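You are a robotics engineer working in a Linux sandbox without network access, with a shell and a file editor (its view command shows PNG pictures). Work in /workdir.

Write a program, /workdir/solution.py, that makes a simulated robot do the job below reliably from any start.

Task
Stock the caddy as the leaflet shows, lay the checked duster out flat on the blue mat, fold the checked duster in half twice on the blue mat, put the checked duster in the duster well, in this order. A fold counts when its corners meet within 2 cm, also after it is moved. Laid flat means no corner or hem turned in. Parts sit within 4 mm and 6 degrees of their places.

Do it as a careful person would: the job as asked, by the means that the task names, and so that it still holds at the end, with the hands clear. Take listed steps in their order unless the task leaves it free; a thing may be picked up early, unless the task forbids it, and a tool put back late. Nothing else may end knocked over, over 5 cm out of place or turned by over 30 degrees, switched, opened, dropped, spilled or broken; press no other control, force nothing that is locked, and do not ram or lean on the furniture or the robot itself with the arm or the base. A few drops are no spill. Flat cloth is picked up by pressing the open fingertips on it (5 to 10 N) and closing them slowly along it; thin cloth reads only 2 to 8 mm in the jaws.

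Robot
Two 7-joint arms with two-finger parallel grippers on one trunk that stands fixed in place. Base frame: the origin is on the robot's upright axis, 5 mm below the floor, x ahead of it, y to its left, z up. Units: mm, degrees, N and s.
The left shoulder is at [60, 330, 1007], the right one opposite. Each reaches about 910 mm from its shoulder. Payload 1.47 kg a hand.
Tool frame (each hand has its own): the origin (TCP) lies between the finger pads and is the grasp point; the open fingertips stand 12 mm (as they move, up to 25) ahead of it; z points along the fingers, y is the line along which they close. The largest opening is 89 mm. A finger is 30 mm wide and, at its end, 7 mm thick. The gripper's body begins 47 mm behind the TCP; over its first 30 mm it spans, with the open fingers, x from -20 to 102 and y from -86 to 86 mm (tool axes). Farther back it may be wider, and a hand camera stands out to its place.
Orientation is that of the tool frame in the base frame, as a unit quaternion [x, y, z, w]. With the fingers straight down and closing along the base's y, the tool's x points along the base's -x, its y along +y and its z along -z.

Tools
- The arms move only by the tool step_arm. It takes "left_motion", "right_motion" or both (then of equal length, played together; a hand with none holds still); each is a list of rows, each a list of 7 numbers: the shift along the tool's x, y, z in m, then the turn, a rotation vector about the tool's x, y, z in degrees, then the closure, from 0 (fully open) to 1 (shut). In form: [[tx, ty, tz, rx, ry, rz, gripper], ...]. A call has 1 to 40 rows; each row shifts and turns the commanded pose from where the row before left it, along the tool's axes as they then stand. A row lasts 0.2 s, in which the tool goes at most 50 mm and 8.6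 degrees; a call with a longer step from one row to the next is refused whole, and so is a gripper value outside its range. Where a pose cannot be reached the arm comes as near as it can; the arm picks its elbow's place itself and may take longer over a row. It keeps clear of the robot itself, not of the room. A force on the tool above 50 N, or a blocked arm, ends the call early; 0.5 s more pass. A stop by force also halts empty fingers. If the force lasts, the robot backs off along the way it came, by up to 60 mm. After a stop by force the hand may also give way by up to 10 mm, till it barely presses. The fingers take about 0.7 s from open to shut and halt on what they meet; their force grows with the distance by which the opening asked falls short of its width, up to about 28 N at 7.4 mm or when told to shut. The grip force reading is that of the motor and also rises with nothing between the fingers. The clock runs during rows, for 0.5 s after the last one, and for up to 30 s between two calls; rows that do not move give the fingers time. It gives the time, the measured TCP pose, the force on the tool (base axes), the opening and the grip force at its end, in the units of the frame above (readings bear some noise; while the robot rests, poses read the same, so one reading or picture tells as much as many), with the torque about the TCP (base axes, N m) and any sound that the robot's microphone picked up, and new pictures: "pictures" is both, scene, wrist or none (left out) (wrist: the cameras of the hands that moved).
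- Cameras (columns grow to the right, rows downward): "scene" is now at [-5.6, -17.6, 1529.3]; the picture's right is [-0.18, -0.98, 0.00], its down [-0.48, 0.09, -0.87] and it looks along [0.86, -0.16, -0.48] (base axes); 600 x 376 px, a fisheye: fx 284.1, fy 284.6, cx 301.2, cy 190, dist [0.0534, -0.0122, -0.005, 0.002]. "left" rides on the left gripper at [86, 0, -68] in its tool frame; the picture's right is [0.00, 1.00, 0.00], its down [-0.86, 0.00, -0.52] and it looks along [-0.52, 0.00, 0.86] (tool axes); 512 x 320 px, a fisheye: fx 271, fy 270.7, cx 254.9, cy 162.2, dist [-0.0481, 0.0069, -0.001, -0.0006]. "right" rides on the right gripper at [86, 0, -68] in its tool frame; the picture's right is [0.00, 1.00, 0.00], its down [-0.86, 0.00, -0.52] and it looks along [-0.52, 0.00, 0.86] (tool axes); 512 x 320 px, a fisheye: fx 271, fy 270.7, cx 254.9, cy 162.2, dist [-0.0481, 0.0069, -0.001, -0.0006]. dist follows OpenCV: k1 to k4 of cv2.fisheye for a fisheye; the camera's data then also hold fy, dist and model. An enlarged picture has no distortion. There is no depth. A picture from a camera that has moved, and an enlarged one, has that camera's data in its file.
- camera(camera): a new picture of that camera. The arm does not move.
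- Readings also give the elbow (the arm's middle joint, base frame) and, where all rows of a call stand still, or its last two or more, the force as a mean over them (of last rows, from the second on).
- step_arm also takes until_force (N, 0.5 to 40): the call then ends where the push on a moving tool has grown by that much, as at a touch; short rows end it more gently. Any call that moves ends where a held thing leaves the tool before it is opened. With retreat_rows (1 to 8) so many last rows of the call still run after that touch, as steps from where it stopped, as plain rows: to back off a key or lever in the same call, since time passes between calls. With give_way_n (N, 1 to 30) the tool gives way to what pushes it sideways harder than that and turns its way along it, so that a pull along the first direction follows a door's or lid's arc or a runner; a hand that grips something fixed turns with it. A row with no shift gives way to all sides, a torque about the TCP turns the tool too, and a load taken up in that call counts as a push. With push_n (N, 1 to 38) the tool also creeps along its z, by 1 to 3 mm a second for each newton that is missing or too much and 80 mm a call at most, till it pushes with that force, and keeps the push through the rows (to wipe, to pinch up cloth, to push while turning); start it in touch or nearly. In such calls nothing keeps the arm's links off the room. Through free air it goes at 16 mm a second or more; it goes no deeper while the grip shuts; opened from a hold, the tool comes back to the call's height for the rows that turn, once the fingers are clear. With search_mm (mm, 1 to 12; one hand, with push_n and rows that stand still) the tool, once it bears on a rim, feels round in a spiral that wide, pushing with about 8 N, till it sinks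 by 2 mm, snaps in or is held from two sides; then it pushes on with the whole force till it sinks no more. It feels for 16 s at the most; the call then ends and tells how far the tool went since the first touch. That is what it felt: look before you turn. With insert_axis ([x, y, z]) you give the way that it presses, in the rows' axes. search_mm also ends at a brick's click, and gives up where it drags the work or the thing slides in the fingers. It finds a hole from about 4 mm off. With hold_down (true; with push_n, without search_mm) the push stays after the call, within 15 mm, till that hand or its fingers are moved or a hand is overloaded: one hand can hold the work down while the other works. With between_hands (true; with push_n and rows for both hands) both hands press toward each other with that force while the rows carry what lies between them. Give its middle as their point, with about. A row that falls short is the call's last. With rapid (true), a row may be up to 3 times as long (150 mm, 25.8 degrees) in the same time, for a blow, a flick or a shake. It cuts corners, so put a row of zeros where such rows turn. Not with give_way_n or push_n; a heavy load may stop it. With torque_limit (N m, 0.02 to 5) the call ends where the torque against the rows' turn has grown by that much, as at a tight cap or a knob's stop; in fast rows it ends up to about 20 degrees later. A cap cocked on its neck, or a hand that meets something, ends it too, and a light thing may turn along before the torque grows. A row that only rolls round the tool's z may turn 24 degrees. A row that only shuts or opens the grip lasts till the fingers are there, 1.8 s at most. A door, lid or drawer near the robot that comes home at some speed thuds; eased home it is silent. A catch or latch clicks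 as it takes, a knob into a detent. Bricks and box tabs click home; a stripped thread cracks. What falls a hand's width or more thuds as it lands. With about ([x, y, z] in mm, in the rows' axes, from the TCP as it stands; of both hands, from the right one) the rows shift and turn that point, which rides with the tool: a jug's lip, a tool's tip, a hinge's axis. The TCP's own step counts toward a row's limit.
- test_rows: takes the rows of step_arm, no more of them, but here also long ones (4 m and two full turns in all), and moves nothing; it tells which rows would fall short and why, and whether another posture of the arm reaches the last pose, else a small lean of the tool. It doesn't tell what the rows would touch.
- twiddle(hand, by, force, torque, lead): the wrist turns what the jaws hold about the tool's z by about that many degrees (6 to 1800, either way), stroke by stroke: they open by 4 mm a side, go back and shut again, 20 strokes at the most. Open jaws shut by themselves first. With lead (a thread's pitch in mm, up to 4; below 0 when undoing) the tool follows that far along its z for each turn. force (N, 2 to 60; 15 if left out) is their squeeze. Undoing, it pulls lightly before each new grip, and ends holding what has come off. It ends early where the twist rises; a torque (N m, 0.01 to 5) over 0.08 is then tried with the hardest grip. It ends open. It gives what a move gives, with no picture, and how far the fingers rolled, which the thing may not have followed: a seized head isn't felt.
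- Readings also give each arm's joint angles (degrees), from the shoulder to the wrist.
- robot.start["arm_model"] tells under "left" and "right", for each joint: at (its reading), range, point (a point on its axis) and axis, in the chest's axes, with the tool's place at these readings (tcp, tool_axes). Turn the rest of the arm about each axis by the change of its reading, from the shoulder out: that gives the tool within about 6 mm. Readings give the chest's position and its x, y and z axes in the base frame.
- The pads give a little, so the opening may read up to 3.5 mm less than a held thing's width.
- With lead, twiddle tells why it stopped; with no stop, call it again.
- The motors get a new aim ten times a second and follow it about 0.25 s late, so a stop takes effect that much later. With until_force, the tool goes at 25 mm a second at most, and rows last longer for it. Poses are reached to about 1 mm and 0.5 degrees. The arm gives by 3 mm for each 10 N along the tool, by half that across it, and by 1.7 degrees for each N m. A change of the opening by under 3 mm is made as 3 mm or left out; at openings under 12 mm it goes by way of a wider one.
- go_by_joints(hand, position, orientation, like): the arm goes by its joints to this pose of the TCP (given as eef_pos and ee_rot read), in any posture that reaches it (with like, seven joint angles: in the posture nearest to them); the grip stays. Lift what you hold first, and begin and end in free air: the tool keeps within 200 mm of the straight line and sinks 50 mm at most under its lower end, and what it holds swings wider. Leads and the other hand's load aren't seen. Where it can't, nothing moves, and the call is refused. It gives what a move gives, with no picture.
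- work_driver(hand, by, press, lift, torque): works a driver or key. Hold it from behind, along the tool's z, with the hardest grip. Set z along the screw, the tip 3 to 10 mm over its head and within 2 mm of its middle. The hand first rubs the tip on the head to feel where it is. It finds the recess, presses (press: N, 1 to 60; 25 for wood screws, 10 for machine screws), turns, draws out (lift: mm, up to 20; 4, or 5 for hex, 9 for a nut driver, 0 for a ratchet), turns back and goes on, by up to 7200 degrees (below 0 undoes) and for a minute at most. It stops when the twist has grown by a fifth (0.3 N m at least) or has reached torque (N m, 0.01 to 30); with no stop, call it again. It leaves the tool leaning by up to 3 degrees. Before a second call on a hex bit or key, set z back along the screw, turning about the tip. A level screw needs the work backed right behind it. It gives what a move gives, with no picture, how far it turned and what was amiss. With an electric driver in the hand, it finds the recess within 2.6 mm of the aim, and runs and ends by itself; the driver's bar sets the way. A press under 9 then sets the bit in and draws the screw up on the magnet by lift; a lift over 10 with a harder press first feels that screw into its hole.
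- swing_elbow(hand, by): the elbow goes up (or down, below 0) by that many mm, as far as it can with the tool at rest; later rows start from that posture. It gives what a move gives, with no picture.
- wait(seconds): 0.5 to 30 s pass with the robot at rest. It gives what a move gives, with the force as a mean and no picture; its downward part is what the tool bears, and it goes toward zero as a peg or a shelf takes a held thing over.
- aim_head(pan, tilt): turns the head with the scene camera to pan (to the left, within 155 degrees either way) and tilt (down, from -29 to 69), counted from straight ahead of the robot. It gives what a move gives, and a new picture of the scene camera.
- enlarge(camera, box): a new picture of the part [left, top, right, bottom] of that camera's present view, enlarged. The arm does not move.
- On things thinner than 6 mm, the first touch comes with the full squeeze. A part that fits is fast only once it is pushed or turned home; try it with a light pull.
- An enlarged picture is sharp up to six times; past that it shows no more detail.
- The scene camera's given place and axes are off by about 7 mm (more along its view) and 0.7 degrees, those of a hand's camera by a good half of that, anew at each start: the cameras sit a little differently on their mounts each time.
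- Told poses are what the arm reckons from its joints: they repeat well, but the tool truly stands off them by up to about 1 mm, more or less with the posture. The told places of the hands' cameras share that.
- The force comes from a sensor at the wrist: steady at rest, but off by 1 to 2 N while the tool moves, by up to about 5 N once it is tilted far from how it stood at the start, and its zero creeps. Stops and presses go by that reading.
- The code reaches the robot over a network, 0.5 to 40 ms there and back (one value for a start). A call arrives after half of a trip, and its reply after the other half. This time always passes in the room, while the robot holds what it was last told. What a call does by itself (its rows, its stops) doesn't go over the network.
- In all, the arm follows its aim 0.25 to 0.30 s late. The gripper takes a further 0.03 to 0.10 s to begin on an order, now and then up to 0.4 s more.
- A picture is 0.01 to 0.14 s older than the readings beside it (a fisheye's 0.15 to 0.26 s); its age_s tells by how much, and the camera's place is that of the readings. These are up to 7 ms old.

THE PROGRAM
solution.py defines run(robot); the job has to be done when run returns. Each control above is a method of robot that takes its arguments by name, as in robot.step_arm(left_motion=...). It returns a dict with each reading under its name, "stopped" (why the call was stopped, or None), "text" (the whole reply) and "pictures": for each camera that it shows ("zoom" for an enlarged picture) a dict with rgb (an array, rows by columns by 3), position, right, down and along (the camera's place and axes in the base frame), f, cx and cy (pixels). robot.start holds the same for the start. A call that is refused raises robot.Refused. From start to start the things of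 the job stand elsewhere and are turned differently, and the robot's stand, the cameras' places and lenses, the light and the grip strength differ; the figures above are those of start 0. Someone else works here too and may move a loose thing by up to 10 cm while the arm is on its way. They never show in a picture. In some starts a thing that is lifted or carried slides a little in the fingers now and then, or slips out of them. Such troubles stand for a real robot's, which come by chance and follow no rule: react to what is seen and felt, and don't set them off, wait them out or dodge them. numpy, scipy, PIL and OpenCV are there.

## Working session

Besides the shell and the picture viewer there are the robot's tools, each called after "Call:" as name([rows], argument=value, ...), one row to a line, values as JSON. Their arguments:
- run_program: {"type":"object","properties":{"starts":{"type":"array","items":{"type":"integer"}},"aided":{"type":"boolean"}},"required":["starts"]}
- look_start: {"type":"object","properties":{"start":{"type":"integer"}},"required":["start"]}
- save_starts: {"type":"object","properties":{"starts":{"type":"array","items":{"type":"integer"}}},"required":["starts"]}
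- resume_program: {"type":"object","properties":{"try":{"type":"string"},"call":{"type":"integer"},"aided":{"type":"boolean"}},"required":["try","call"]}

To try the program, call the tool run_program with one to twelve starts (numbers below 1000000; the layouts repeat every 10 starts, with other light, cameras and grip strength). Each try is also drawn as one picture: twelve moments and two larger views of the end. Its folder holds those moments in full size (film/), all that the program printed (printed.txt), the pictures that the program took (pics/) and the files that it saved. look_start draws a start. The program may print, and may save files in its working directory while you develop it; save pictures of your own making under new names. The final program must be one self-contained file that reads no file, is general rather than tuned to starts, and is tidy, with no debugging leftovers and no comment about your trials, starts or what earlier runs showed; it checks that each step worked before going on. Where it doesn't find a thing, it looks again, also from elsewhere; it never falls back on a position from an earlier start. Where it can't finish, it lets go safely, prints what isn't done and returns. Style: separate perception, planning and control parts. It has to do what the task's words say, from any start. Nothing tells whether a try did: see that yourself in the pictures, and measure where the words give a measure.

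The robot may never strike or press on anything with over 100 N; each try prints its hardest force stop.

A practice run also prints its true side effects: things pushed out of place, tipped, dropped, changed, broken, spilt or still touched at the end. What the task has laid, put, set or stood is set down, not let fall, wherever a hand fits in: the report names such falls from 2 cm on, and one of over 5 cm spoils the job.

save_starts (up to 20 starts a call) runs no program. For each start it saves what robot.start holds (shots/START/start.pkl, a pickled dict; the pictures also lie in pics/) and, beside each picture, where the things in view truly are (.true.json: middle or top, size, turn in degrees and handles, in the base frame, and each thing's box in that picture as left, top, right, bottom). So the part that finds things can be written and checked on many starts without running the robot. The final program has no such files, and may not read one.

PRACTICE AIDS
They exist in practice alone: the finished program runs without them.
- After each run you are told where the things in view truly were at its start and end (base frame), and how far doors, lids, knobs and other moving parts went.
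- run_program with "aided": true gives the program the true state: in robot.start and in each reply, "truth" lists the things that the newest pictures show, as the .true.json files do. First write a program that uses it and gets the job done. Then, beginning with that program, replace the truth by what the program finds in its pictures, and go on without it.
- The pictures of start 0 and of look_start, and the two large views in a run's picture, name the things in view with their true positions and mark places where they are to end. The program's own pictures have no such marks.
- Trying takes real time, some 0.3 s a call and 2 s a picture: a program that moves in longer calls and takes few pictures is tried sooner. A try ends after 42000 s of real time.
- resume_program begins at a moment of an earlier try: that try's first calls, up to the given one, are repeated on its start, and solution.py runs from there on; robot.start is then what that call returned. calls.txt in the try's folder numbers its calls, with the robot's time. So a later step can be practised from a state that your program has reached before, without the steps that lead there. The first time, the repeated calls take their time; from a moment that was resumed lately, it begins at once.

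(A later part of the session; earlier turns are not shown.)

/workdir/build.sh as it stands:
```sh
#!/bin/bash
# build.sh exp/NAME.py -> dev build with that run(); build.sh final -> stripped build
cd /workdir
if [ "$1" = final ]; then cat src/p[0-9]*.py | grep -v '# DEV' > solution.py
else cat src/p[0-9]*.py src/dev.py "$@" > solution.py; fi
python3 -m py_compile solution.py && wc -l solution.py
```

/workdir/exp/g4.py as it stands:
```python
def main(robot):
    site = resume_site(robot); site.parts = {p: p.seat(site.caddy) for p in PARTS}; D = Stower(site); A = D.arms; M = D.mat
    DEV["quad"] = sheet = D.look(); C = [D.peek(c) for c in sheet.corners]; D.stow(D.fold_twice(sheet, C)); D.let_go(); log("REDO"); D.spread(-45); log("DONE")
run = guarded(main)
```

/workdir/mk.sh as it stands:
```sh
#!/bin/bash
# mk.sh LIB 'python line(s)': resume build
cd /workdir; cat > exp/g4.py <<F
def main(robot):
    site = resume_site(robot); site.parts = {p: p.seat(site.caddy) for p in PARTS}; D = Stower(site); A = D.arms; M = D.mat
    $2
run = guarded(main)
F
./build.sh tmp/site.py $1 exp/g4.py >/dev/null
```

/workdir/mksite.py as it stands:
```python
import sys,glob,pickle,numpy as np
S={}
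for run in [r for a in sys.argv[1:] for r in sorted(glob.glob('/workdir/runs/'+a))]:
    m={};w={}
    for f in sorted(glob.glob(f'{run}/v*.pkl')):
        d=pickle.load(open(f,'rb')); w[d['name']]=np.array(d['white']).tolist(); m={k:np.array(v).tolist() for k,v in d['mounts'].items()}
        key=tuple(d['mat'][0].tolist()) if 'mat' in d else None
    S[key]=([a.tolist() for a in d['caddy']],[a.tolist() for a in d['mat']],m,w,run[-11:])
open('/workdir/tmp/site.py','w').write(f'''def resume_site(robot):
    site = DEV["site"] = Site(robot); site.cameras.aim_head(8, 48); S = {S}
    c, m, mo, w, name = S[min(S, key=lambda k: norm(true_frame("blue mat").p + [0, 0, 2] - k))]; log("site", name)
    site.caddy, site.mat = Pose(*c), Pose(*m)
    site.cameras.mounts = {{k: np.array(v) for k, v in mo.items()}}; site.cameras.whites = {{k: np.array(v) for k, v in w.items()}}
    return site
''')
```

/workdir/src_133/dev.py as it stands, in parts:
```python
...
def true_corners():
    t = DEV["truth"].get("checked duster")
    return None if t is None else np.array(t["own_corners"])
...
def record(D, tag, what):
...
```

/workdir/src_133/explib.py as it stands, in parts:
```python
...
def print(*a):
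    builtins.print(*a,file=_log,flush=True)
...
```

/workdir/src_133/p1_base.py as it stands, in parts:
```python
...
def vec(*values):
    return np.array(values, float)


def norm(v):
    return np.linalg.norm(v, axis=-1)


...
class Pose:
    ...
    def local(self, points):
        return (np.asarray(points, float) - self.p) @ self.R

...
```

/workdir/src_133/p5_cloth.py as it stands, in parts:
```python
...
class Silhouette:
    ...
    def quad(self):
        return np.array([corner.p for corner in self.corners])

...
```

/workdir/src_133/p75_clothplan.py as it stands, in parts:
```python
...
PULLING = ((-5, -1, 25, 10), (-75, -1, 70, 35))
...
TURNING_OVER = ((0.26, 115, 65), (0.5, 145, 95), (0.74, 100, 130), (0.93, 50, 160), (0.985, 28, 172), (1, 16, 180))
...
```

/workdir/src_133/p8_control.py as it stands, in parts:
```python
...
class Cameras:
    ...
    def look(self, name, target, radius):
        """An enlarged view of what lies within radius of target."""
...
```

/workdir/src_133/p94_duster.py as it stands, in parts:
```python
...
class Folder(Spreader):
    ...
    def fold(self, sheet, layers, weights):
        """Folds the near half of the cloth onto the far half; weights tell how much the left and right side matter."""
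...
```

```bash
cd /workdir && grep SUM runs/13[01]_*/log.txt | cut -c1-400; python3 mksite.py '120_start197' && cat > exp/rl.py <<'E'
def f1(D, pull=None, rolls=None, short=-45):
    global PULLING, TURNING_OVER, CREEP
    if pull: PULLING = tuple((*s[:3], r) for s, r in zip(PULLING, pull))
    if rolls: TURNING_OVER = tuple((*s[:2], r) for s, r in zip(TURNING_OVER, rolls))
    CREEP = vec(short, 0, 0)
    DEV["shots"] = (); sheet = D.look(); q = D.mat.local(sheet.quad()); K = D.mat.local(true_corners()); o = [norm(K - q[k]).argmin() for k in range(4)]
    strip = D.fold(sheet, 1, (1, 1)); record(D, "F1", strip); F = DEV["F"]; H, Fr = [o[3], o[0]], [o[2], o[1]]; K = D.mat.local(true_corners())
    builtins.print("err", (K[H] - K[Fr]).round().tolist(), "eh", (F["K0"][H] - F["held"]).round().tolist(), "place", (F["K2"][H] - F["aimed"]).round().tolist(), "end", (K[H] - F["aimed"]).round().tolist())
E
./mk.sh exp/rl.py 'f1(D)'
```

```text
runs/130_start197/log.txt:c54 t612 SUM err [[-6.00 4.00 -1.00] [2.00 18.00 4.00]] eh [[3.00 3.00 -2.00] [4.00 7.00 -8.00]] place [[-19.00 -5.00 35.00] [-3.00 17.00 25.00]] end [[1.00 6.00 8.00] [1.00 11.00 10.00]] res [[3.00 -0.00 -0.00] [4.00 -1.00 -0.00]]
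runs/131_start197/log.txt:c50 t602 SUM err [[-3.00 2.00 0.00] [4.00 6.00 10.00]] eh [[3.00 3.00 -1.00] [4.00 6.00 -9.00]] place [[-18.00 -7.00 36.00] [-5.00 3.00 34.00]] end [[5.00 7.00 8.00] [7.00 -2.00 15.00]] res [[4.00 -1.00 0.00] [3.00 0.00 0.00]]
```

Call:
resume_program(try="120_start197", call=257, aided=true)

```text
start 197: the program ran to its end; ended at 597 s after 44 calls; force stops 0; side effects: none; picture: runs/136_start197/film.png
truly, at the start (base frame, mm): chalk carton middle [525.0, 593.0, 785.0], turned -86.0 degrees; chalk carton middle [531.0, 505.0, 785.0], turned -86.0 degrees; chalk carton middle [538.0, 418.0, 785.0], turned -86.0 degrees; chalk carton middle [557.0, 206.0, 785.0], turned 16.0 degrees; board rubber middle [623.0, 126.0, 758.0], turned 132.0 degrees; chalk holder middle [710.0, 172.0, 795.0], turned -86.0 degrees; checked duster middle [705.0, -111.0, 749.0], its own corners [[679.0, -59.0, 733.0], [618.0, -80.0, 740.0], [744.0, -180.0, 733.0], [738.0, -51.0, 739.0]], 26% lying open; blue mat top [719.0, -102.0, 732.0], turned -86.0 degrees; duster well top [719.0, 328.0, 748.0], turned -86.0 degrees; caddy kit board middle [665.0, 395.0, 749.0], turned -86.0 degrees; blackboard caddy middle [713.0, 399.0, 760.0], turned -86.0 degrees
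truly, at the end (base frame, mm): chalk carton middle [727.0, 544.0, 790.0], turned -85.0 degrees; chalk carton middle [623.0, 536.0, 790.0], turned -85.0 degrees; chalk carton middle [779.0, 548.0, 790.0], turned -86.0 degrees; chalk carton middle [676.0, 540.0, 790.0], turned 94.0 degrees; board rubber middle [753.0, 469.0, 766.0], turned 95.0 degrees; chalk holder middle [641.0, 460.0, 802.0], turned -57.0 degrees; checked duster middle [601.0, -84.0, 735.0], its own corners [[693.0, -224.0, 737.0], [656.0, -222.0, 746.0], [640.0, 64.0, 734.0], [681.0, 61.0, 743.0]], 55% lying open; blue mat top [719.0, -102.0, 732.0], turned -86.0 degrees; duster well top [719.0, 328.0, 748.0], turned -86.0 degrees; blackboard caddy middle [714.0, 399.0, 760.0], turned -86.0 degrees; caddy kit board middle [665.0, 395.0, 749.0], turned -86.0 degrees
err [[-41.0, 6.0, -9.0], [-37.0, 5.0, 9.0]] eh [[3.0, 3.0, -3.0], [5.0, 7.0, -9.0]] place [[-11.0, -1.0, 34.0], [-1.0, 4.0, 33.0]] end [[9.0, 7.0, 3.0], [11.0, -1.0, 15.0]]
```

```bash
cd /workdir; ./mk.sh exp/rl.py 'f1(D, (20, 60), (95, 125, 165, 188, 188, 180))'
```

```text
(no output)
```

Call:
resume_program(try="120_start197", call=257, aided=true)

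```text
start 197: the program ran to its end; ended at 597 s after 44 calls; force stops 0; side effects: none; picture: runs/137_start197/film.png
truly, at the start (base frame, mm): chalk carton middle [525.0, 593.0, 785.0], turned -86.0 degrees; chalk carton middle [531.0, 505.0, 785.0], turned -86.0 degrees; chalk carton middle [538.0, 418.0, 785.0], turned -86.0 degrees; chalk carton middle [557.0, 206.0, 785.0], turned 16.0 degrees; board rubber middle [623.0, 126.0, 758.0], turned 132.0 degrees; chalk holder middle [710.0, 172.0, 795.0], turned -86.0 degrees; checked duster middle [705.0, -111.0, 749.0], its own corners [[679.0, -59.0, 733.0], [618.0, -80.0, 740.0], [744.0, -180.0, 733.0], [738.0, -51.0, 739.0]], 26% lying open; blue mat top [719.0, -102.0, 732.0], turned -86.0 degrees; duster well top [719.0, 328.0, 748.0], turned -86.0 degrees; caddy kit board middle [665.0, 395.0, 749.0], turned -86.0 degrees; blackboard caddy middle [713.0, 399.0, 760.0], turned -86.0 degrees
truly, at the end (base frame, mm): chalk carton middle [727.0, 544.0, 790.0], turned -85.0 degrees; chalk carton middle [623.0, 536.0, 790.0], turned -85.0 degrees; chalk carton middle [779.0, 548.0, 790.0], turned -86.0 degrees; chalk carton middle [676.0, 540.0, 790.0], turned 94.0 degrees; board rubber middle [753.0, 469.0, 766.0], turned 95.0 degrees; chalk holder middle [641.0, 460.0, 802.0], turned -57.0 degrees; checked duster middle [597.0, -87.0, 735.0], its own corners [[687.0, -227.0, 737.0], [653.0, -225.0, 745.0], [640.0, 61.0, 734.0], [677.0, 58.0, 743.0]], 55% lying open; blue mat top [719.0, -102.0, 732.0], turned -86.0 degrees; duster well top [719.0, 328.0, 748.0], turned -86.0 degrees; blackboard caddy middle [714.0, 399.0, 760.0], turned -86.0 degrees; caddy kit board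 middle [665.0, 395.0, 749.0], turned -86.0 degrees
err [[-37.0, 6.0, -9.0], [-34.0, 4.0, 8.0]] eh [[2.0, 3.0, -2.0], [5.0, 6.0, -9.0]] place [[-10.0, -1.0, 34.0], [0.0, 3.0, 33.0]] end [[13.0, 6.0, 3.0], [13.0, -0.0, 14.0]]
```

```bash
cd /workdir && ./build.sh final && cmp solution.py old/final_135.py
```

```text
2756 solution.py
```

Call:
run_program(starts=[250,251,252,253,254,255,256,257,258,259])

```text
start 250: the program ran to its end; ended at 871 s after 424 calls; force stops 0; side effects: none; picture: runs/138_start250/film.png
truly, at the start (base frame, mm): chalk carton middle [568.0, 447.0, 799.0], turned -89.0 degrees; chalk carton middle [570.0, 359.0, 799.0], turned -89.0 degrees; chalk carton middle [572.0, 271.0, 799.0], turned -89.0 degrees; chalk carton middle [574.0, 183.0, 799.0], turned -89.0 degrees; board rubber middle [586.0, -2.0, 774.0], turned 9.0 degrees; chalk holder middle [730.0, 17.0, 808.0], turned -89.0 degrees; checked duster middle [722.0, -270.0, 763.0], its own corners [[716.0, -217.0, 746.0], [643.0, -245.0, 762.0], [757.0, -409.0, 746.0], [777.0, -230.0, 748.0]], 25% lying open; blue mat top [723.0, -257.0, 745.0], turned -89.0 degrees; duster well top [747.0, 172.0, 761.0], turned -89.0 degrees
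truly, at the end (base frame, mm): chalk carton middle [768.0, 386.0, 804.0], turned -89.0 degrees; chalk carton middle [664.0, 384.0, 804.0], turned -89.0 degrees; chalk carton middle [820.0, 387.0, 804.0], turned -89.0 degrees; chalk carton middle [714.0, 385.0, 804.0], turned -89.0 degrees; board rubber middle [789.0, 309.0, 779.0], turned 91.0 degrees; chalk holder middle [676.0, 308.0, 815.0], turned -57.0 degrees; checked duster middle [746.0, 178.0, 766.0], its own corners [[820.0, 235.0, 767.0], [818.0, 230.0, 766.0], [822.0, 238.0, 764.0], [819.0, 232.0, 771.0]], 25% lying open; blue mat top [723.0, -257.0, 745.0], turned -89.0 degrees; duster well top [747.0, 172.0, 761.0], turned -89.0 degrees

start 251: the program ran to its end; ended at 1067 s after 513 calls; force stops 0; side effects: none; picture: runs/138_start251/film.png
truly, at the start (base frame, mm): chalk carton middle [597.0, 462.0, 785.0], turned -95.0 degrees; chalk carton middle [589.0, 375.0, 785.0], turned -95.0 degrees; chalk carton middle [581.0, 287.0, 785.0], turned -95.0 degrees; chalk carton middle [573.0, 200.0, 785.0], turned -95.0 degrees; board rubber middle [565.0, 11.0, 761.0], turned 162.0 degrees; chalk holder middle [710.0, 16.0, 795.0], turned -95.0 degrees; checked duster middle [660.0, -279.0, 747.0], its own corners [[650.0, -219.0, 733.0], [578.0, -249.0, 738.0], [689.0, -395.0, 733.0], [711.0, -234.0, 734.0]], 30% lying open; blue mat top [672.0, -255.0, 732.0], turned -95.0 degrees; duster well top [744.0, 169.0, 748.0], turned -95.0 degrees; caddy kit board middle [703.0, 244.0, 749.0], turned -95.0 degrees; blackboard caddy middle [750.0, 240.0, 760.0], turned -95.0 degrees
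truly, at the end (base frame, mm): chalk carton middle [788.0, 380.0, 790.0], turned -95.0 degrees; chalk carton middle [683.0, 389.0, 790.0], turned -95.0 degrees; chalk carton middle [840.0, 376.0, 790.0], turned -95.0 degrees; chalk carton middle [736.0, 384.0, 790.0], turned -95.0 degrees; board rubber middle [802.0, 301.0, 766.0], turned -95.0 degrees; chalk holder middle [689.0, 311.0, 802.0], turned -80.0 degrees; checked duster middle [745.0, 168.0, 752.0], its own corners [[823.0, 221.0, 754.0], [825.0, 223.0, 749.0], [824.0, 212.0, 754.0], [826.0, 213.0, 749.0]], 25% lying open; blue mat top [672.0, -255.0, 732.0], turned -95.0 degrees; duster well top [744.0, 169.0, 748.0], turned -95.0 degrees

start 252: the program ran to its end; ended at 1478 s after 696 calls; force stops 0; side effects: none; picture: runs/138_start252/film.png
truly, at the start (base frame, mm): chalk carton middle [508.0, 498.0, 799.0], turned -104.0 degrees; chalk carton middle [542.0, 382.0, 799.0], turned -88.0 degrees; chalk carton middle [544.0, 294.0, 799.0], turned -88.0 degrees; chalk carton middle [547.0, 206.0, 799.0], turned -88.0 degrees; board rubber middle [548.0, -2.0, 773.0], turned -35.0 degrees; chalk holder middle [704.0, 40.0, 809.0], turned -88.0 degrees; checked duster middle [769.0, -246.0, 761.0], its own corners [[739.0, -202.0, 747.0], [676.0, -229.0, 758.0], [813.0, -377.0, 747.0], [809.0, -207.0, 748.0]], 30% lying open; blue mat top [699.0, -234.0, 746.0], turned -88.0 degrees; duster well top [720.0, 196.0, 762.0], turned -88.0 degrees; caddy kit board middle [670.0, 265.0, 763.0], turned -88.0 degrees; blackboard caddy middle [718.0, 267.0, 774.0], turned -88.0 degrees
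truly, at the end (base frame, mm): chalk carton middle [739.0, 410.0, 804.0], turned -88.0 degrees; chalk carton middle [634.0, 407.0, 804.0], turned -88.0 degrees; chalk carton middle [790.0, 412.0, 804.0], turned -89.0 degrees; chalk carton middle [686.0, 408.0, 804.0], turned -88.0 degrees; board rubber middle [761.0, 334.0, 780.0], turned -88.0 degrees; chalk holder middle [648.0, 331.0, 816.0], turned -58.0 degrees; checked duster middle [724.0, 194.0, 766.0], its own corners [[786.0, 261.0, 775.0], [791.0, 263.0, 767.0], [793.0, 253.0, 770.0], [795.0, 257.0, 763.0]], 25% lying open; blue mat top [699.0, -234.0, 746.0], turned -88.0 degrees; duster well top [720.0, 196.0, 762.0], turned -88.0 degrees

start 253: the program ran to its end; ended at 1320 s after 648 calls; force stops 0; side effects: none; picture: runs/138_start253/film.png
truly, at the start (base frame, mm): chalk carton middle [529.0, 475.0, 798.0], turned -88.0 degrees; chalk carton middle [532.0, 387.0, 798.0], turned -88.0 degrees; chalk carton middle [534.0, 299.0, 798.0], turned -88.0 degrees; chalk carton middle [537.0, 211.0, 798.0], turned -88.0 degrees; board rubber middle [542.0, 24.0, 774.0], turned 115.0 degrees; chalk holder middle [695.0, 46.0, 808.0], turned -88.0 degrees; checked duster middle [754.0, -223.0, 763.0], its own corners [[735.0, -167.0, 745.0], [668.0, -229.0, 761.0], [812.0, -297.0, 745.0], [815.0, -184.0, 745.0]], 24% lying open; blue mat top [691.0, -228.0, 745.0], turned -88.0 degrees; duster well top [711.0, 202.0, 761.0], turned -88.0 degrees
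truly, at the end (base frame, mm): chalk carton middle [729.0, 417.0, 803.0], turned -89.0 degrees; chalk carton middle [624.0, 414.0, 803.0], turned -88.0 degrees; chalk carton middle [781.0, 418.0, 803.0], turned -88.0 degrees; chalk carton middle [676.0, 415.0, 803.0], turned -88.0 degrees; board rubber middle [751.0, 340.0, 779.0], turned 92.0 degrees; chalk holder middle [639.0, 337.0, 815.0], turned -59.0 degrees; checked duster middle [717.0, 202.0, 767.0], its own corners [[781.0, 272.0, 769.0], [787.0, 265.0, 761.0], [783.0, 270.0, 765.0], [783.0, 271.0, 766.0]], 25% lying open; blue mat top [691.0, -228.0, 745.0], turned -88.0 degrees; duster well top [711.0, 202.0, 761.0], turned -88.0 degrees

start 254: the program ran to its end; ended at 1167 s after 564 calls; force stops 0; side effects: none; picture: runs/138_start254/film.png
truly, at the start (base frame, mm): chalk carton middle [520.0, 564.0, 801.0], turned 79.0 degrees; chalk carton middle [562.0, 450.0, 801.0], turned -90.0 degrees; chalk carton middle [553.0, 174.0, 801.0], turned 165.0 degrees; chalk carton middle [562.0, 274.0, 801.0], turned -90.0 degrees; board rubber middle [627.0, 75.0, 776.0], turned 177.0 degrees; chalk holder middle [716.0, 105.0, 810.0], turned -90.0 degrees; checked duster middle [763.0, -196.0, 764.0], its own corners [[747.0, -145.0, 748.0], [671.0, -176.0, 763.0], [807.0, -312.0, 748.0], [799.0, -149.0, 753.0]], 29% lying open; blue mat top [704.0, -169.0, 747.0], turned -90.0 degrees; duster well top [736.0, 260.0, 763.0], turned -90.0 degrees; caddy kit board middle [687.0, 331.0, 765.0], turned -90.0 degrees
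truly, at the end (base frame, mm): chalk carton middle [759.0, 475.0, 806.0], turned 90.0 degrees; chalk carton middle [655.0, 474.0, 806.0], turned -90.0 degrees; chalk carton middle [811.0, 474.0, 806.0], turned -90.0 degrees; chalk carton middle [707.0, 474.0, 806.0], turned -90.0 degrees; board rubber middle [780.0, 398.0, 781.0], turned -90.0 degrees; chalk holder middle [667.0, 397.0, 817.0], turned -74.0 degrees; checked duster middle [724.0, 259.0, 776.0], its own corners [[730.0, 332.0, 764.0], [811.0, 305.0, 764.0], [808.0, 324.0, 769.0], [807.0, 319.0, 770.0]], 25% lying open; blue mat top [704.0, -169.0, 747.0], turned -90.0 degrees; duster well top [736.0, 260.0, 763.0], turned -90.0 degrees

start 255: the program ran to its end; ended at 972 s after 472 calls; force stops 0; side effects: none; picture: runs/138_start255/film.png
truly, at the start (base frame, mm): chalk carton middle [503.0, 570.0, 793.0], turned -85.0 degrees; chalk carton middle [510.0, 482.0, 793.0], turned -85.0 degrees; chalk carton middle [518.0, 395.0, 793.0], turned -85.0 degrees; chalk carton middle [525.0, 307.0, 793.0], turned -85.0 degrees; board rubber middle [534.0, 188.0, 768.0], turned 5.0 degrees; chalk holder middle [691.0, 150.0, 802.0], turned -85.0 degrees; checked duster middle [763.0, -131.0, 754.0], its own corners [[708.0, -100.0, 740.0], [682.0, -174.0, 755.0], [863.0, -171.0, 740.0], [773.0, -61.0, 740.0]], 29% lying open; blue mat top [700.0, -124.0, 739.0], turned -85.0 degrees; duster well top [698.0, 306.0, 755.0], turned -85.0 degrees; caddy kit board middle [645.0, 373.0, 757.0], turned -85.0 degrees; blackboard caddy middle [693.0, 377.0, 768.0], turned -85.0 degrees
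truly, at the end (base frame, mm): chalk carton middle [706.0, 522.0, 798.0], turned -85.0 degrees; chalk carton middle [601.0, 513.0, 798.0], turned -86.0 degrees; chalk carton middle [757.0, 525.0, 798.0], turned -86.0 degrees; chalk carton middle [653.0, 517.0, 798.0], turned -86.0 degrees; board rubber middle [732.0, 446.0, 773.0], turned 95.0 degrees; chalk holder middle [619.0, 437.0, 809.0], turned -69.0 degrees; checked duster middle [701.0, 308.0, 760.0], its own corners [[762.0, 380.0, 756.0], [763.0, 380.0, 764.0], [767.0, 381.0, 763.0], [763.0, 379.0, 761.0]], 25% lying open; blue mat top [700.0, -124.0, 739.0], turned -85.0 degrees; duster well top [698.0, 306.0, 755.0], turned -85.0 degrees; blackboard caddy middle [693.0, 377.0, 768.0], turned -85.0 degrees; caddy kit board middle [645.0, 373.0, 757.0], turned -85.0 degrees

start 256: the program ran to its end; ended at 1311 s after 621 calls; force stops 0; side effects: none; picture: runs/138_start256/film.png
truly, at the start (base frame, mm): chalk carton middle [547.0, 401.0, 787.0], turned -88.0 degrees; chalk carton middle [550.0, 313.0, 787.0], turned -88.0 degrees; chalk carton middle [553.0, 225.0, 787.0], turned -88.0 degrees; chalk carton middle [556.0, 137.0, 787.0], turned -88.0 degrees; board rubber middle [547.0, 33.0, 762.0], turned -35.0 degrees; chalk holder middle [715.0, -28.0, 796.0], turned -88.0 degrees; checked duster middle [699.0, -289.0, 749.0], its own corners [[682.0, -230.0, 734.0], [615.0, -273.0, 743.0], [727.0, -416.0, 734.0], [758.0, -246.0, 736.0]], 30% lying open; blue mat top [711.0, -302.0, 733.0], turned -88.0 degrees; duster well top [730.0, 128.0, 749.0], turned -88.0 degrees; caddy kit board middle [679.0, 197.0, 751.0], turned -88.0 degrees; blackboard caddy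 middle [727.0, 199.0, 762.0], turned -88.0 degrees
truly, at the end (base frame, mm): chalk carton middle [746.0, 343.0, 792.0], turned -88.0 degrees; chalk carton middle [643.0, 340.0, 792.0], turned -88.0 degrees; chalk carton middle [799.0, 345.0, 792.0], turned -88.0 degrees; chalk carton middle [695.0, 341.0, 792.0], turned -88.0 degrees; board rubber middle [770.0, 266.0, 767.0], turned -88.0 degrees; chalk holder middle [657.0, 262.0, 803.0], turned -76.0 degrees; checked duster middle [734.0, 125.0, 754.0], its own corners [[800.0, 188.0, 752.0], [803.0, 191.0, 750.0], [795.0, 198.0, 758.0], [802.0, 195.0, 753.0]], 25% lying open; blue mat top [711.0, -302.0, 733.0], turned -88.0 degrees; duster well top [730.0, 128.0, 749.0], turned -88.0 degrees

start 257: the program ran to its end; ended at 1603 s after 766 calls; force stops 0; side effects: none; picture: runs/138_start257/film.png
truly, at the start (base frame, mm): chalk carton middle [525.0, 593.0, 785.0], turned -86.0 degrees; chalk carton middle [531.0, 505.0, 785.0], turned -86.0 degrees; chalk carton middle [538.0, 418.0, 785.0], turned -86.0 degrees; chalk carton middle [557.0, 206.0, 785.0], turned 16.0 degrees; board rubber middle [623.0, 126.0, 758.0], turned 132.0 degrees; chalk holder middle [710.0, 172.0, 795.0], turned -86.0 degrees; checked duster middle [705.0, -111.0, 749.0], its own corners [[679.0, -59.0, 733.0], [618.0, -80.0, 740.0], [744.0, -180.0, 733.0], [738.0, -51.0, 739.0]], 26% lying open; blue mat top [719.0, -102.0, 732.0], turned -86.0 degrees; duster well top [719.0, 328.0, 748.0], turned -86.0 degrees
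truly, at the end (base frame, mm): chalk carton middle [726.0, 543.0, 790.0], turned -85.0 degrees; chalk carton middle [622.0, 536.0, 790.0], turned -85.0 degrees; chalk carton middle [778.0, 548.0, 790.0], turned -86.0 degrees; chalk carton middle [674.0, 540.0, 790.0], turned 94.0 degrees; board rubber middle [753.0, 469.0, 766.0], turned 94.0 degrees; chalk holder middle [640.0, 459.0, 802.0], turned -58.0 degrees; checked duster middle [727.0, 331.0, 754.0], its own corners [[792.0, 398.0, 749.0], [789.0, 402.0, 749.0], [793.0, 403.0, 754.0], [789.0, 401.0, 755.0]], 24% lying open; blue mat top [719.0, -102.0, 732.0], turned -86.0 degrees; duster well top [719.0, 328.0, 748.0], turned -86.0 degrees; blackboard caddy middle [713.0, 399.0, 760.0], turned -86.0 degrees; caddy kit board middle [665.0, 395.0, 749.0], turned -86.0 degrees

start 258: the program ran to its end; ended at 1354 s after 634 calls; force stops 0; side effects: none; picture: runs/138_start258/film.png
truly, at the start (base frame, mm): chalk carton middle [549.0, 411.0, 797.0], turned -90.0 degrees; chalk carton middle [549.0, 323.0, 797.0], turned -90.0 degrees; chalk carton middle [548.0, 235.0, 797.0], turned -90.0 degrees; chalk carton middle [617.0, -106.0, 756.0], turned -18.0 degrees; board rubber middle [535.0, 66.0, 773.0], turned -162.0 degrees; chalk holder middle [699.0, -24.0, 807.0], turned -90.0 degrees; checked duster middle [716.0, -341.0, 760.0], its own corners [[682.0, -305.0, 744.0], [632.0, -352.0, 758.0], [804.0, -436.0, 744.0], [738.0, -284.0, 747.0]], 26% lying open; blue mat top [684.0, -298.0, 744.0], turned -90.0 degrees; duster well top [720.0, 131.0, 760.0], turned -90.0 degrees; caddy kit board middle [673.0, 202.0, 761.0], turned -90.0 degrees; blackboard caddy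 middle [721.0, 202.0, 772.0], turned -90.0 degrees
truly, at the end (base frame, mm): chalk carton middle [746.0, 345.0, 802.0], turned -90.0 degrees; chalk carton middle [642.0, 345.0, 802.0], turned -91.0 degrees; chalk carton middle [798.0, 344.0, 802.0], turned -90.0 degrees; chalk carton middle [694.0, 345.0, 802.0], turned -90.0 degrees; board rubber middle [766.0, 268.0, 778.0], turned -90.0 degrees; chalk holder middle [653.0, 269.0, 814.0], turned -62.0 degrees; checked duster middle [721.0, 132.0, 765.0], its own corners [[792.0, 193.0, 769.0], [796.0, 196.0, 768.0], [794.0, 192.0, 762.0], [793.0, 192.0, 760.0]], 25% lying open; blue mat top [684.0, -298.0, 744.0], turned -90.0 degrees; duster well top [720.0, 131.0, 760.0], turned -90.0 degrees

start 259: the program ran to its end; ended at 1013 s after 241 calls; force stops 0; side effects: chalk carton yellow on the floor; picture: runs/138_start259/film.png
truly, at the start (base frame, mm): chalk carton middle [486.0, 726.0, 747.0], turned 35.0 degrees; chalk carton middle [528.0, 544.0, 789.0], turned -86.0 degrees; chalk carton middle [535.0, 456.0, 789.0], turned -86.0 degrees; chalk carton middle [541.0, 368.0, 789.0], turned -86.0 degrees; board rubber middle [581.0, 165.0, 762.0], turned 116.0 degrees; chalk holder middle [707.0, 210.0, 798.0], turned -86.0 degrees; checked duster middle [790.0, -103.0, 752.0], its own corners [[773.0, -45.0, 736.0], [697.0, -81.0, 742.0], [850.0, -187.0, 736.0], [838.0, -42.0, 736.0]], 30% lying open; blue mat top [714.0, -64.0, 735.0], turned -86.0 degrees; duster well top [715.0, 366.0, 751.0], turned -86.0 degrees
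truly, at the end (base frame, mm): chalk carton middle [724.0, 581.0, 794.0], turned -85.0 degrees; chalk carton middle [620.0, 573.0, 794.0], turned -86.0 degrees; chalk carton middle [776.0, 586.0, 794.0], turned -86.0 degrees; chalk carton middle [391.0, 359.0, 7.0], turned -76.0 degrees; board rubber middle [750.0, 506.0, 769.0], turned 94.0 degrees; chalk holder middle [637.0, 498.0, 805.0], turned -55.0 degrees; checked duster middle [790.0, -103.0, 752.0], its own corners [[773.0, -45.0, 736.0], [697.0, -81.0, 742.0], [850.0, -187.0, 736.0], [838.0, -42.0, 736.0]], 30% lying open; blue mat top [714.0, -64.0, 735.0], turned -86.0 degrees; duster well top [715.0, 366.0, 751.0], turned -86.0 degrees; caddy kit board middle [662.0, 433.0, 753.0], turned -86.0 degrees; blackboard caddy middle [710.0, 437.0, 764.0], turned -86.0 degrees
Not done: stocking the caddy, laying the duster out flat, folding it twice, putting it in the well (not in place: yellow carton).
```

```bash
cd /workdir; cat src/p92_stock.py; cut -c1-150 runs/138_start259/calls.txt | sed -n 1,12p
```

```text
# ======================================================================================
# The job: stocking the caddy
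# ======================================================================================

OVER_ALL_PARTS, TRIES_PER_PART = 160, 9
# Where the head's camera and the hands' cameras look for the parts, in the caddy's frame.
TILE_PLACES = (70, -230, 370, -500)
SWEEP_SPOTS = {"left": ((-150, 0), (50, 0), (50, 280), (-150, 280)), "right": ((-150, -260), (30, -260))}


class Stocker:
    """Brings each part to its seat."""

    def __init__(self, site):
        self.site, self.arms, self.cameras = site, site.arms, site.cameras
        self.tiles, self.vouched_for = {}, set()

    def stock(self):
        tries = dict.fromkeys(PARTS, 0)
        self.take_stock()
        while part := next((part for part in self.missing() if tries[part] < TRIES_PER_PART), None):
            tries[part] += 1
            try:
                self.bring(part)
            except Trouble:
                log("TROUBLE", traceback.format_exc().splitlines()[-1])  # DEV
                self.let_go()
            self.take_stock()

    def missing(self):
        poses = self.site.parts
        return [part for part in PARTS if part not in poses or not part.is_seated(poses[part], self.site.caddy)]

    def tile(self, y):
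        if y not in self.tiles:
            DEV["tag"] = "tile"  # DEV
            self.tiles[y] = self.cameras.look("scene", self.site.caddy([-60, y, 20]), 280)
        return self.tiles[y]

    def take_stock(self):
        """Looks from the head where the caddy and all parts are now."""
        site = self.site
        self.arms.park(PARKED)
        self.tiles.clear()
        site.follow_caddy(self.tile(TILE_PLACES[0]))
        for part in PARTS:
            self.look_for(part, ((self.tile(y), propped) for propped in (False, True) for y in TILE_PLACES))
        log("STOCK", DEV["n"], off_truth(site.caddy, "duster well"), " ".join(f"{p.colour}:{DEV['scores'][p]:.2f}{'S' * (p not in self.missing())}/{part_error(p, site.parts.get(p))}" for p in PARTS))  # DEV

    def look_for(self, part, searches):
        """Goes through the searches until one shows the part for sure, and notes its likeliest pose."""
        site, best = self.site, (LIKELY, None)
        for view, propped in searches:
            score, pose = self.find(part, [view], propped)
            if score > best[0] and view.within(view.project(part.box(pose).corners())).all():
                best = score, pose
                if score > SURE or part.is_seated(pose, site.caddy):
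                    break
        site.parts.pop(part, None)
        if best[1]:
            site.parts[part] = best[1]
        DEV.setdefault("scores", {})[part] = best[0]  # DEV

    def find(self, part, views, propped):
        site = self.site
        hints = part.usual_poses(site.caddy) + [pose for known, pose in site.parts.items() if known is part]
        return find_part(part, views, hints, site.relief(without=part, margin=0), site.obstacles(without=part),
                         propped, enough=LIKELY if part in self.vouched_for else SURE)

    def sweep(self):
        """Searches with the hands' cameras, which see behind what hides a part from the head."""
        for hand, spots in SWEEP_SPOTS.items():
            for spot in spots:
                place = self.site.caddy([*spot, 0])
                self.arms.travel({hand: tool_pose(place + [-40, 0, OVER_ALL_PARTS + 60], 0, (15, 0))}, settle=3)
                view = self.cameras.look(hand, place, 220)
                yield from ((view, propped) for propped in (False, True))
            self.arms.park(PARKED)

    def bring(self, part):
        """Moves a part to its seat, or to where it can be gripped better."""
        if part not in self.site.parts:
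            self.look_for(part, self.sweep())
            self.arms.park(PARKED)
        if part not in self.site.parts:
            raise Trouble(f"the {part.name} is not to be seen")
        relief = self.site.relief(without=part, margin=0)
        hand = self.inspect(part, relief)
        if part not in self.missing():
            self.vouched_for.add(part)
            return
        transfer = plan_stocking(part, self.site.parts[part], self.site.caddy, relief)
        if transfer.hand != hand:
            self.arms.park(PARKED)
        self.carry(part, transfer, relief)

    def carry(self, part, transfer, relief):
        hold = self.pick(part, transfer)
        ends = transfer.pick, transfer.place
        level = carrying_height(transfer.hand, part, transfer.grasp, ends, relief)
        path = [Pose(at_height(end.p, level), end.R) for end in ends]
        path.append(transfer.place.shifted((part.mouth + STRAIGHT_RISE) * UP))
        self.arms.move({transfer.hand: path}, speed=110, settle=3)
        self.put(part, transfer, hold, relief)
        self.site.parts[part] = transfer.goal

    def inspect(self, part, relief):
        """Looks at the part from two sides, one of them close above; gives the hand that is over it now."""
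        site, place, best = self.site, self.site.parts[part].p, (0.0, None)
        draft = plan_stocking(part, site.parts[part], site.caddy, relief)
        DEV["tag"] = "close"  # DEV
        hand, views = draft.hand, [self.cameras.look("scene", place, 130)]
        self.arms.closure[hand] = 0.0
        for spin in (0, -np.copysign(100, wrist_roll(hand, draft.pick))):
            yaw = tool_coordinates(hand, draft.pick)[3] + spin
            above = tool_pose(at_height(place, site.caddy.p[2] + OVER_ALL_PARTS), yaw)
            self.arms.travel({hand: [above.shifted(40 * UP), above]}, settle=3)
            DEV["tag"] = "above"  # DEV
            views.append(self.cameras.look(hand, place, 120))
            best = max(best, self.find(part, views[-2:], propped=bool(spin)), key=lambda found: found[0])
            log("inspect", DEV["n"], part.name, best[0], part_error(part, best[1], True))  # DEV
            if best[0] > SURE:
                break
        if best[0] < LIKELY:
            raise Trouble(f"the {part.name} is not where it was")
        site.parts[part] = best[1]
        return hand

    def pick(self, part, transfer):
        """Grips the part and lifts it; gives its presumed pose in the tool's frame."""
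        arms, hand, pose, width = self.arms, transfer.hand, transfer.pick, transfer.grasp.width
        log("pick", hand, width, transfer.grasp.tool([0, 0, fingertip_lead(width)]), tool_coordinates(hand, pose)[3:], tool_coordinates(hand, transfer.place)[3:], self.site.caddy.local(transfer.goal.p))  # DEV
        arms.closure[hand] = closure_for(width + PICK_SLACK)
        arms.move({hand: Pose(at_height(pose.p, self.site.caddy.p[2] + OVER_ALL_PARTS), pose.R)})
        arms.touch(hand, [within_reach(hand, pose.shifted(rise * UP)) for rise in (STRAIGHT_RISE, 0)], 4)
        log("   at", arms.pose(hand).p - pose.p, angle_between(arms.pose(hand).R, pose.R), arms.force(hand))  # DEV
        if norm(arms.pose(hand).p - pose.p) > 4:
            raise Trouble("something is in the fingers' way")
        arms.grip({hand: width - part.squeeze}, rows=4)
        hold = transfer.grasp.tool.inverse().shifted(arms.pose(hand).local(pose.p) * (1, 0, 1))
        arms.move({hand: pose.shifted(STRAIGHT_RISE * UP)}, speed=45, settle=0)
        log("   held", arms.opening(hand), arms.state[f"{hand}_grip_force"], arms.force(hand))  # DEV
        if abs(arms.opening(hand) - width + 1) > 3.5:
            raise Trouble(f"the {part.name} is not between the fingers")
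        return hold

    def put(self, part, transfer, hold, relief):
        """Sets the part down as it sits in the jaws by now; if it does not go home, it goes into the well."""
        arms, hand, width = self.arms, transfer.hand, transfer.grasp.width
        goal = transfer.place * transfer.grasp.tool.inverse()
        for attempt in range(3):
            sure, hold = self.check_hold(part, hand, hold)
            place = goal * hold.inverse()
            if not (sure and has_room(hand, place.shifted(2 * UP), width, RELEASE_SLACK, relief)):
                break
            above = within_reach(hand, place.shifted((part.mouth + 8) * UP))
            arms.touch(hand, above, 5)
            if self.lower(hand, place, feel=attempt > 0):
                return self.release(hand)
            arms.move({hand: above.shifted(10 * UP)}, speed=45, settle=3)
        self.set_aside(hand, resting_place(hand, part, hold, width, self.site.caddy, relief))

    def check_hold(self, part, hand, hold):
        """Whether the hand's camera shows the part, and its pose in the tool's frame: hold, unless it has slid."""
        tool = self.arms.pose(hand)
        DEV["tag"] = "held"  # DEV
        score, seen = held_part(part, self.cameras.look(hand, tool(hold.p), 85), tool, hold, self.site.obstacles(part))
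        log("   hold", DEV["n"], score, seen([0, 0, -part.size[2] / 2]) - hold([0, 0, -part.size[2] / 2]), angle_between(seen.R, hold.R), "true", part_error(part, tool * hold, True), "seen", part_error(part, tool * seen))  # DEV
        return score > 0.45, seen if norm(part.box(seen).corners() - part.box(hold).corners()).max() > 2.5 else hold

    def lower(self, hand, place, feel):
        """Lowers the held part gently, and may feel for the opening; tells whether it got all the way down."""
        arms = self.arms
        for force, speed in ((4, 12), (8, 6)):
            arms.touch(hand, place.shifted(-UP), force, speed)
            log("   lowered", arms.pose(hand).p - place.p, arms.force(hand), arms.state["stopped"] is not None)  # DEV
            if arms.pose(hand).p[2] <= place.p[2] + 4:
                return True
        if feel:
            arms.play({hand: arms.still(hand, 8)}, push_n=8, search_mm=4, insert_axis=(-arms.pose(hand).R[2]).tolist())
            log("   felt", arms.pose(hand).p - place.p, arms.force(hand), arms.state["text"].splitlines()[-1][:200])  # DEV
        return arms.pose(hand).p[2] <= place.p[2] + 6

    def set_aside(self, hand, place):
        level = self.site.caddy.p[2] + OVER_ALL_PARTS + 70
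        path = [Pose(at_height(pose.p, level), pose.R) for pose in (self.arms.pose(hand), place)]
        self.arms.move({hand: path}, speed=110)
        self.arms.touch(hand, within_reach(hand, place), 3)
        self.release(hand)

    def release(self, hand):
        arms = self.arms
        arms.grip({hand: arms.opening(hand) + RELEASE_SLACK + 1}, rows=3)
        arms.lift([hand], STRAIGHT_RISE, 45)
        arms.lift([hand], max(self.site.caddy.p[2] + OVER_ALL_PARTS + 20 - arms.pose(hand).p[2], 1), 150)

    def let_go(self):
        """Frees the hands after a mishap: what one still holds is put into the well."""
        arms = self.arms
        for hand in HANDS:
            if arms.opening(hand) > MAX_OPENING * (1 - arms.closure[hand]) + 1.5:
                yaw = tool_coordinates(hand, arms.pose(hand))[3]
                with contextlib.suppress(Trouble):
                    self.set_aside(hand, tool_pose(self.site.caddy([0, 0, 25]), yaw))
            if arms.pose(hand).p[2] < self.site.caddy.p[2] + OVER_ALL_PARTS:
                self.release(hand)
1 5.6 s step_arm
2 7.5 s go_by_joints
3 9.1 s go_by_joints
4 10.4 s aim_head
5 10.4 s enlarge
6 14.5 s step_arm
7 14.5 s enlarge
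8 14.6 s enlarge
9 19.2 s step_arm
10 19.3 s enlarge
11 19.4 s enlarge
12 23.9 s step_arm
```

View /workdir/runs/138_start259/film.png

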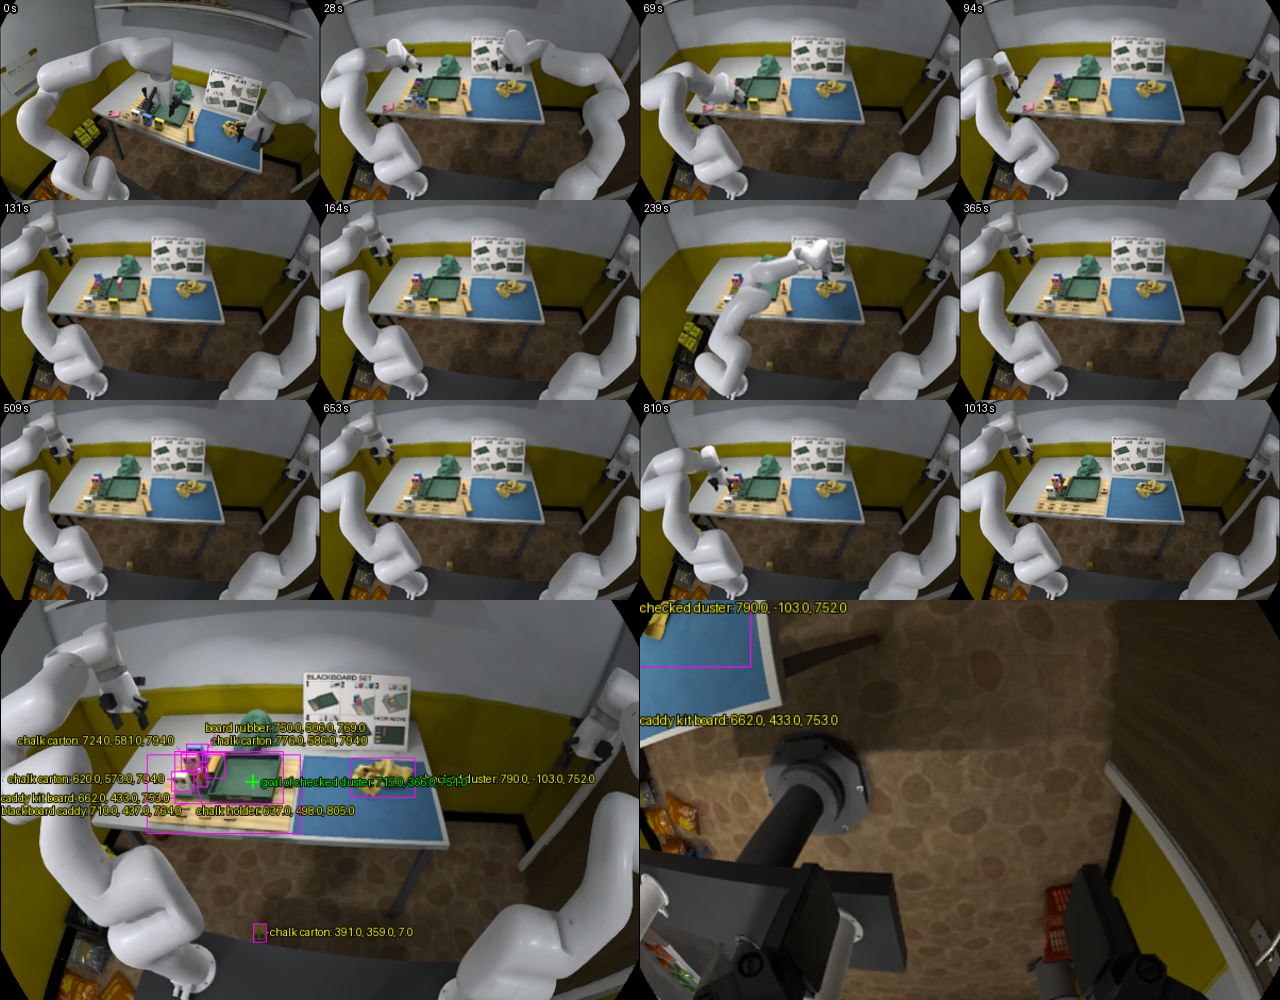

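```bash
cd /workdir && awk '$2>160 && $2<235' runs/138_start259/calls.txt | cut -c1-120 | tr '\n' ';'; echo; ls runs/138_start259/pics/*.png | sed 's/.*\///' | sort -n | awk -F_ '$1>85 && $1<135' | tr '\n' ' '; cat src/p7_partplan.py
```

```text
72 161.3 s step_arm;73 162.3 s step_arm;74 164.4 s step_arm;75 164.5 s enlarge;76 165.1 s enlarge;77 166.2 s enlarge;78 168.9 s step_arm;79 168.9 s enlarge;80 171.4 s step_arm;81 176.5 s step_arm;82 178.8 s step_arm;83 180.4 s step_arm;84 181.8 s step_arm;85 183.5 s step_arm;86 185.1 s step_arm;87 185.8 s step_arm;88 188.0 s step_arm;89 188.0 s enlarge;90 189.8 s enlarge;91 192.9 s enlarge;92 195.7 s enlarge;93 225.8 s enlarge;94 230.4 s step_arm;95 230.4 s enlarge;
094_zoom.png 095_zoom.png 096_zoom.png 098_zoom.png 110_zoom.png 111_zoom.png 112_zoom.png 113_zoom.png 114_zoom.png 117_zoom.png 120_zoom.png 123_zoom.png 124_zoom.png 125_zoom.png 126_zoom.png 127_zoom.png 130_zoom.png 132_zoom.png 

# ======================================================================================
# Planning: moving the parts
# ======================================================================================

PICK_SLACK, RELEASE_SLACK, STRAIGHT_RISE, MOST_TILT = 20, 6, 40, 58


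@dataclass(eq=False)
class Grasp:
    """The tool's pose in a part's frame, the width between the jaws, and how much speaks against it."""
    tool: Pose
    width: float
    cost: float


@dataclass
class Transfer:
    """One pick and place: the tool's pose at both ends, and the part's pose at the goal."""
    hand: str
    grasp: Grasp
    pick: Pose
    place: Pose
    goal: Pose
    cost: float


def grasps_along(part, closing, way):
    """The grasps with the fingers along way; good ones are well on the pads and near the middle."""
    body, width = part.box(Pose()), float(closing @ part.size)
    touched, enough = (Box.spanning((-2, 2), (-8, 8), (-52, 27)), 90) if isinstance(part, Rod) else (body, 600)
    R = np.column_stack([np.cross(closing, way), closing, way])
    tips = np.array(list(itertools.product(*(np.unique(np.linspace(-s / 2, s / 2, 11 + 2 * int(s / 40)))
                                             for s in part.size * (1 - closing)))))
    pads = tips[:, None] + np.array(list(itertools.product(range(-14, 15, 2), [0], range(-35, 0, 2)))) @ R.T
    on = touched.distance(pads) < 0
    cover = 4 * on.sum(1) / enough
    skin = (part.edges[0] - tips[:, None]) @ R
    depth = np.where(np.abs(skin[..., 0]) < 12 - skin[..., 2] / 5, -skin[..., 2], 0).max(1)
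    lever = norm((pads * on[..., None]).sum(1)) / np.maximum(on.sum(1), 1)
    costs = 70 * np.maximum(1 - cover, 0) + 0.2 * lever + 0.3 * np.abs(tips @ R[:, 0]) + 0.3 * np.abs(depth - 46)
    return [Grasp(Pose(tips[k] - fingertip_lead(width) * way, R), width, costs[k])
            for k in np.flatnonzero((cover > 0.38) & (depth < 52))]


@functools.lru_cache(maxsize=None)
def grasps_of(part):
    """All grasps of a part, their directions, and the corners of their fingertips."""
    axes = [1] if isinstance(part, Rod) else np.flatnonzero(part.size < MAX_OPENING - PICK_SLACK)
    grasps = [grasp for closing in np.eye(3)[axes] for angle in range(0, 360, 6)
              for grasp in grasps_along(part, closing, turn(angle * closing) @ np.roll(closing, 1))]
    corners = [g.tool([(x, side * (g.width / 2 + 9), fingertip_lead(g.width)) for x in (-15, 15) for side in (-1, 1)])
               for g in grasps]
    return grasps, np.array([grasp.tool.R[:, 2] for grasp in grasps]), np.array(corners)


def has_room(hand, tool, width, slack, relief):
    """Whether the hand can come straight down to this pose, and open and shut there."""
    return (reachable(hand, tool.shifted(STRAIGHT_RISE * UP)) and reachable(hand, tool)
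            and all(relief.under_hand(tool, opening) > 1 for opening in (width + slack, width)))


class Berth:
    """A pose in which a part rests or is to rest, and the ways in which the hands can hold it there."""

    def __init__(self, part, pose, relief, slack):
        self.part, self.pose, self.relief, self.slack = part, pose, relief, slack
        self.spun, self.known = [pose * Pose(R=turn_z(spin)) for spin in part.spins], {}
        _, ways, corners = grasps_of(part)
        downward = [np.where(relief.clearance(spun(corners)) > 1, -ways @ spun.R[2], -1) for spun in self.spun]
        self.tilts = np.degrees(np.arccos(0.9999 * np.max(downward, axis=0)))

    def hold(self, hand, grasp):
        """The hand's best option with this grasp, or None."""
        if (hand, grasp) not in self.known:
            tools = [tool for spun in self.spun if -(tool := spun * grasp.tool).R[2, 2] > np.cos(np.radians(MOST_TILT))]
            options = [Option(hand, tool, 0.08 * abs(wrist_roll(hand, tool)) + 0.3 * max(40 - spare, 0))
                       for tool in tools if (spare := spare_reach(hand, tool)) > 0]
            self.known[hand, grasp] = next((option for option in sorted(options, key=lambda option: option.cost)
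                                            if has_room(hand, option.pose, grasp.width, self.slack, self.relief)), None)
        return self.known[hand, grasp]


def seat_berth(part, caddy, relief):
    return Berth(part, part.seat(caddy).shifted(part.slide * UP), relief, RELEASE_SLACK)


def plan_transfer(start, goal):
    """The best single pick and place between two berths, or None."""
    grasps, best = grasps_of(start.part)[0], None
    costs = np.array([grasp.cost for grasp in grasps]) + (start.tilts ** 2 + goal.tilts ** 2) / 100
    for k in sorted(np.flatnonzero(np.maximum(start.tilts, goal.tilts) < MOST_TILT), key=costs.__getitem__):
        if best and best.cost < costs[k] + 5:
            break
        for hand in HANDS:
            place = goal.hold(hand, grasps[k])
            pick = place and start.hold(hand, grasps[k])
            if pick and (not best or costs[k] + pick.cost + place.cost < best.cost):
                best = Transfer(hand, grasps[k], pick.pose, place.pose, goal.pose, costs[k] + pick.cost + place.cost)
    return best


def stopovers(part, caddy, relief):
    """Berths in the empty duster well, where a part can be put down for a new grip."""
    ups = {(round(R[2, 2]), round(part.height(R))): R for R in QUARTER_TURNS if not isinstance(part, Rod) or R[2, 0]}
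    poses = [caddy * Pose([0, 15, part.height(R) / 2], turn_z(yaw) @ R) for R in ups.values()
             for yaw in range(0, 180 if R[2, 2] else 360, 45)]
    return [Berth(part, pose, relief, PICK_SLACK) for pose in poses if relief.clearance(pose(part.faces[0])) > -1]


def plan_stocking(part, pose, caddy, relief):
    """The first transfer of the shortest series that brings the part to its seat."""
    start, seat = Berth(part, pose, relief, PICK_SLACK), seat_berth(part, caddy, relief)
    reached, waiting = {seat: 0.0}, None
    for _ in range(4):
        firsts = [(t.cost + cost, t) for berth, cost in reached.items() if (t := plan_transfer(start, berth))]
        if firsts:
            return min(firsts, key=lambda first: first[0])[1]
        waiting = [berth for berth in waiting or stopovers(part, caddy, relief) if berth not in reached]
        onward = {berth: [t.cost + cost for known, cost in reached.items() if (t := plan_transfer(berth, known))]
                  for berth in waiting}
        reached = {berth: min(costs) for berth, costs in onward.items() if costs}
    raise Trouble(f"the {part.name} cannot be gripped where it lies")


def carrying_height(hand, part, grasp, ends, relief):
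    """The lowest height of the TCP at which the hand and the part pass over everything between two tool poses."""
    load = np.vstack([grasp.tool.local(part.faces[0]), hand_points(round(grasp.width))])
    level = max(end.p[2] for end in ends) + STRAIGHT_RISE
    knots = [tool_coordinates(hand, within_reach(hand, Pose(at_height(end.p, level + 60), end.R))) for end in ends]
    gap = min(relief.clearance(tool_pose(at_height(c, level), c[3], c[4:])(load)) for c in np.linspace(*knots, 40))
    return level + max(40 - gap, 0)


def resting_place(hand, part, hold, width, caddy, relief):
    """The most upright tool pose that puts a part down in the well, however it sits in the jaws."""
    tools = [spun * hold.inverse() for berth in stopovers(part, caddy, relief) for spun in berth.spun
             if has_room(hand, spun * hold.inverse(), width, RELEASE_SLACK, relief)]
    if not tools:
        raise Trouble(f"the {part.name} sits askew in the jaws")
    return min(tools, key=lambda tool: tool.R[2, 2])
```

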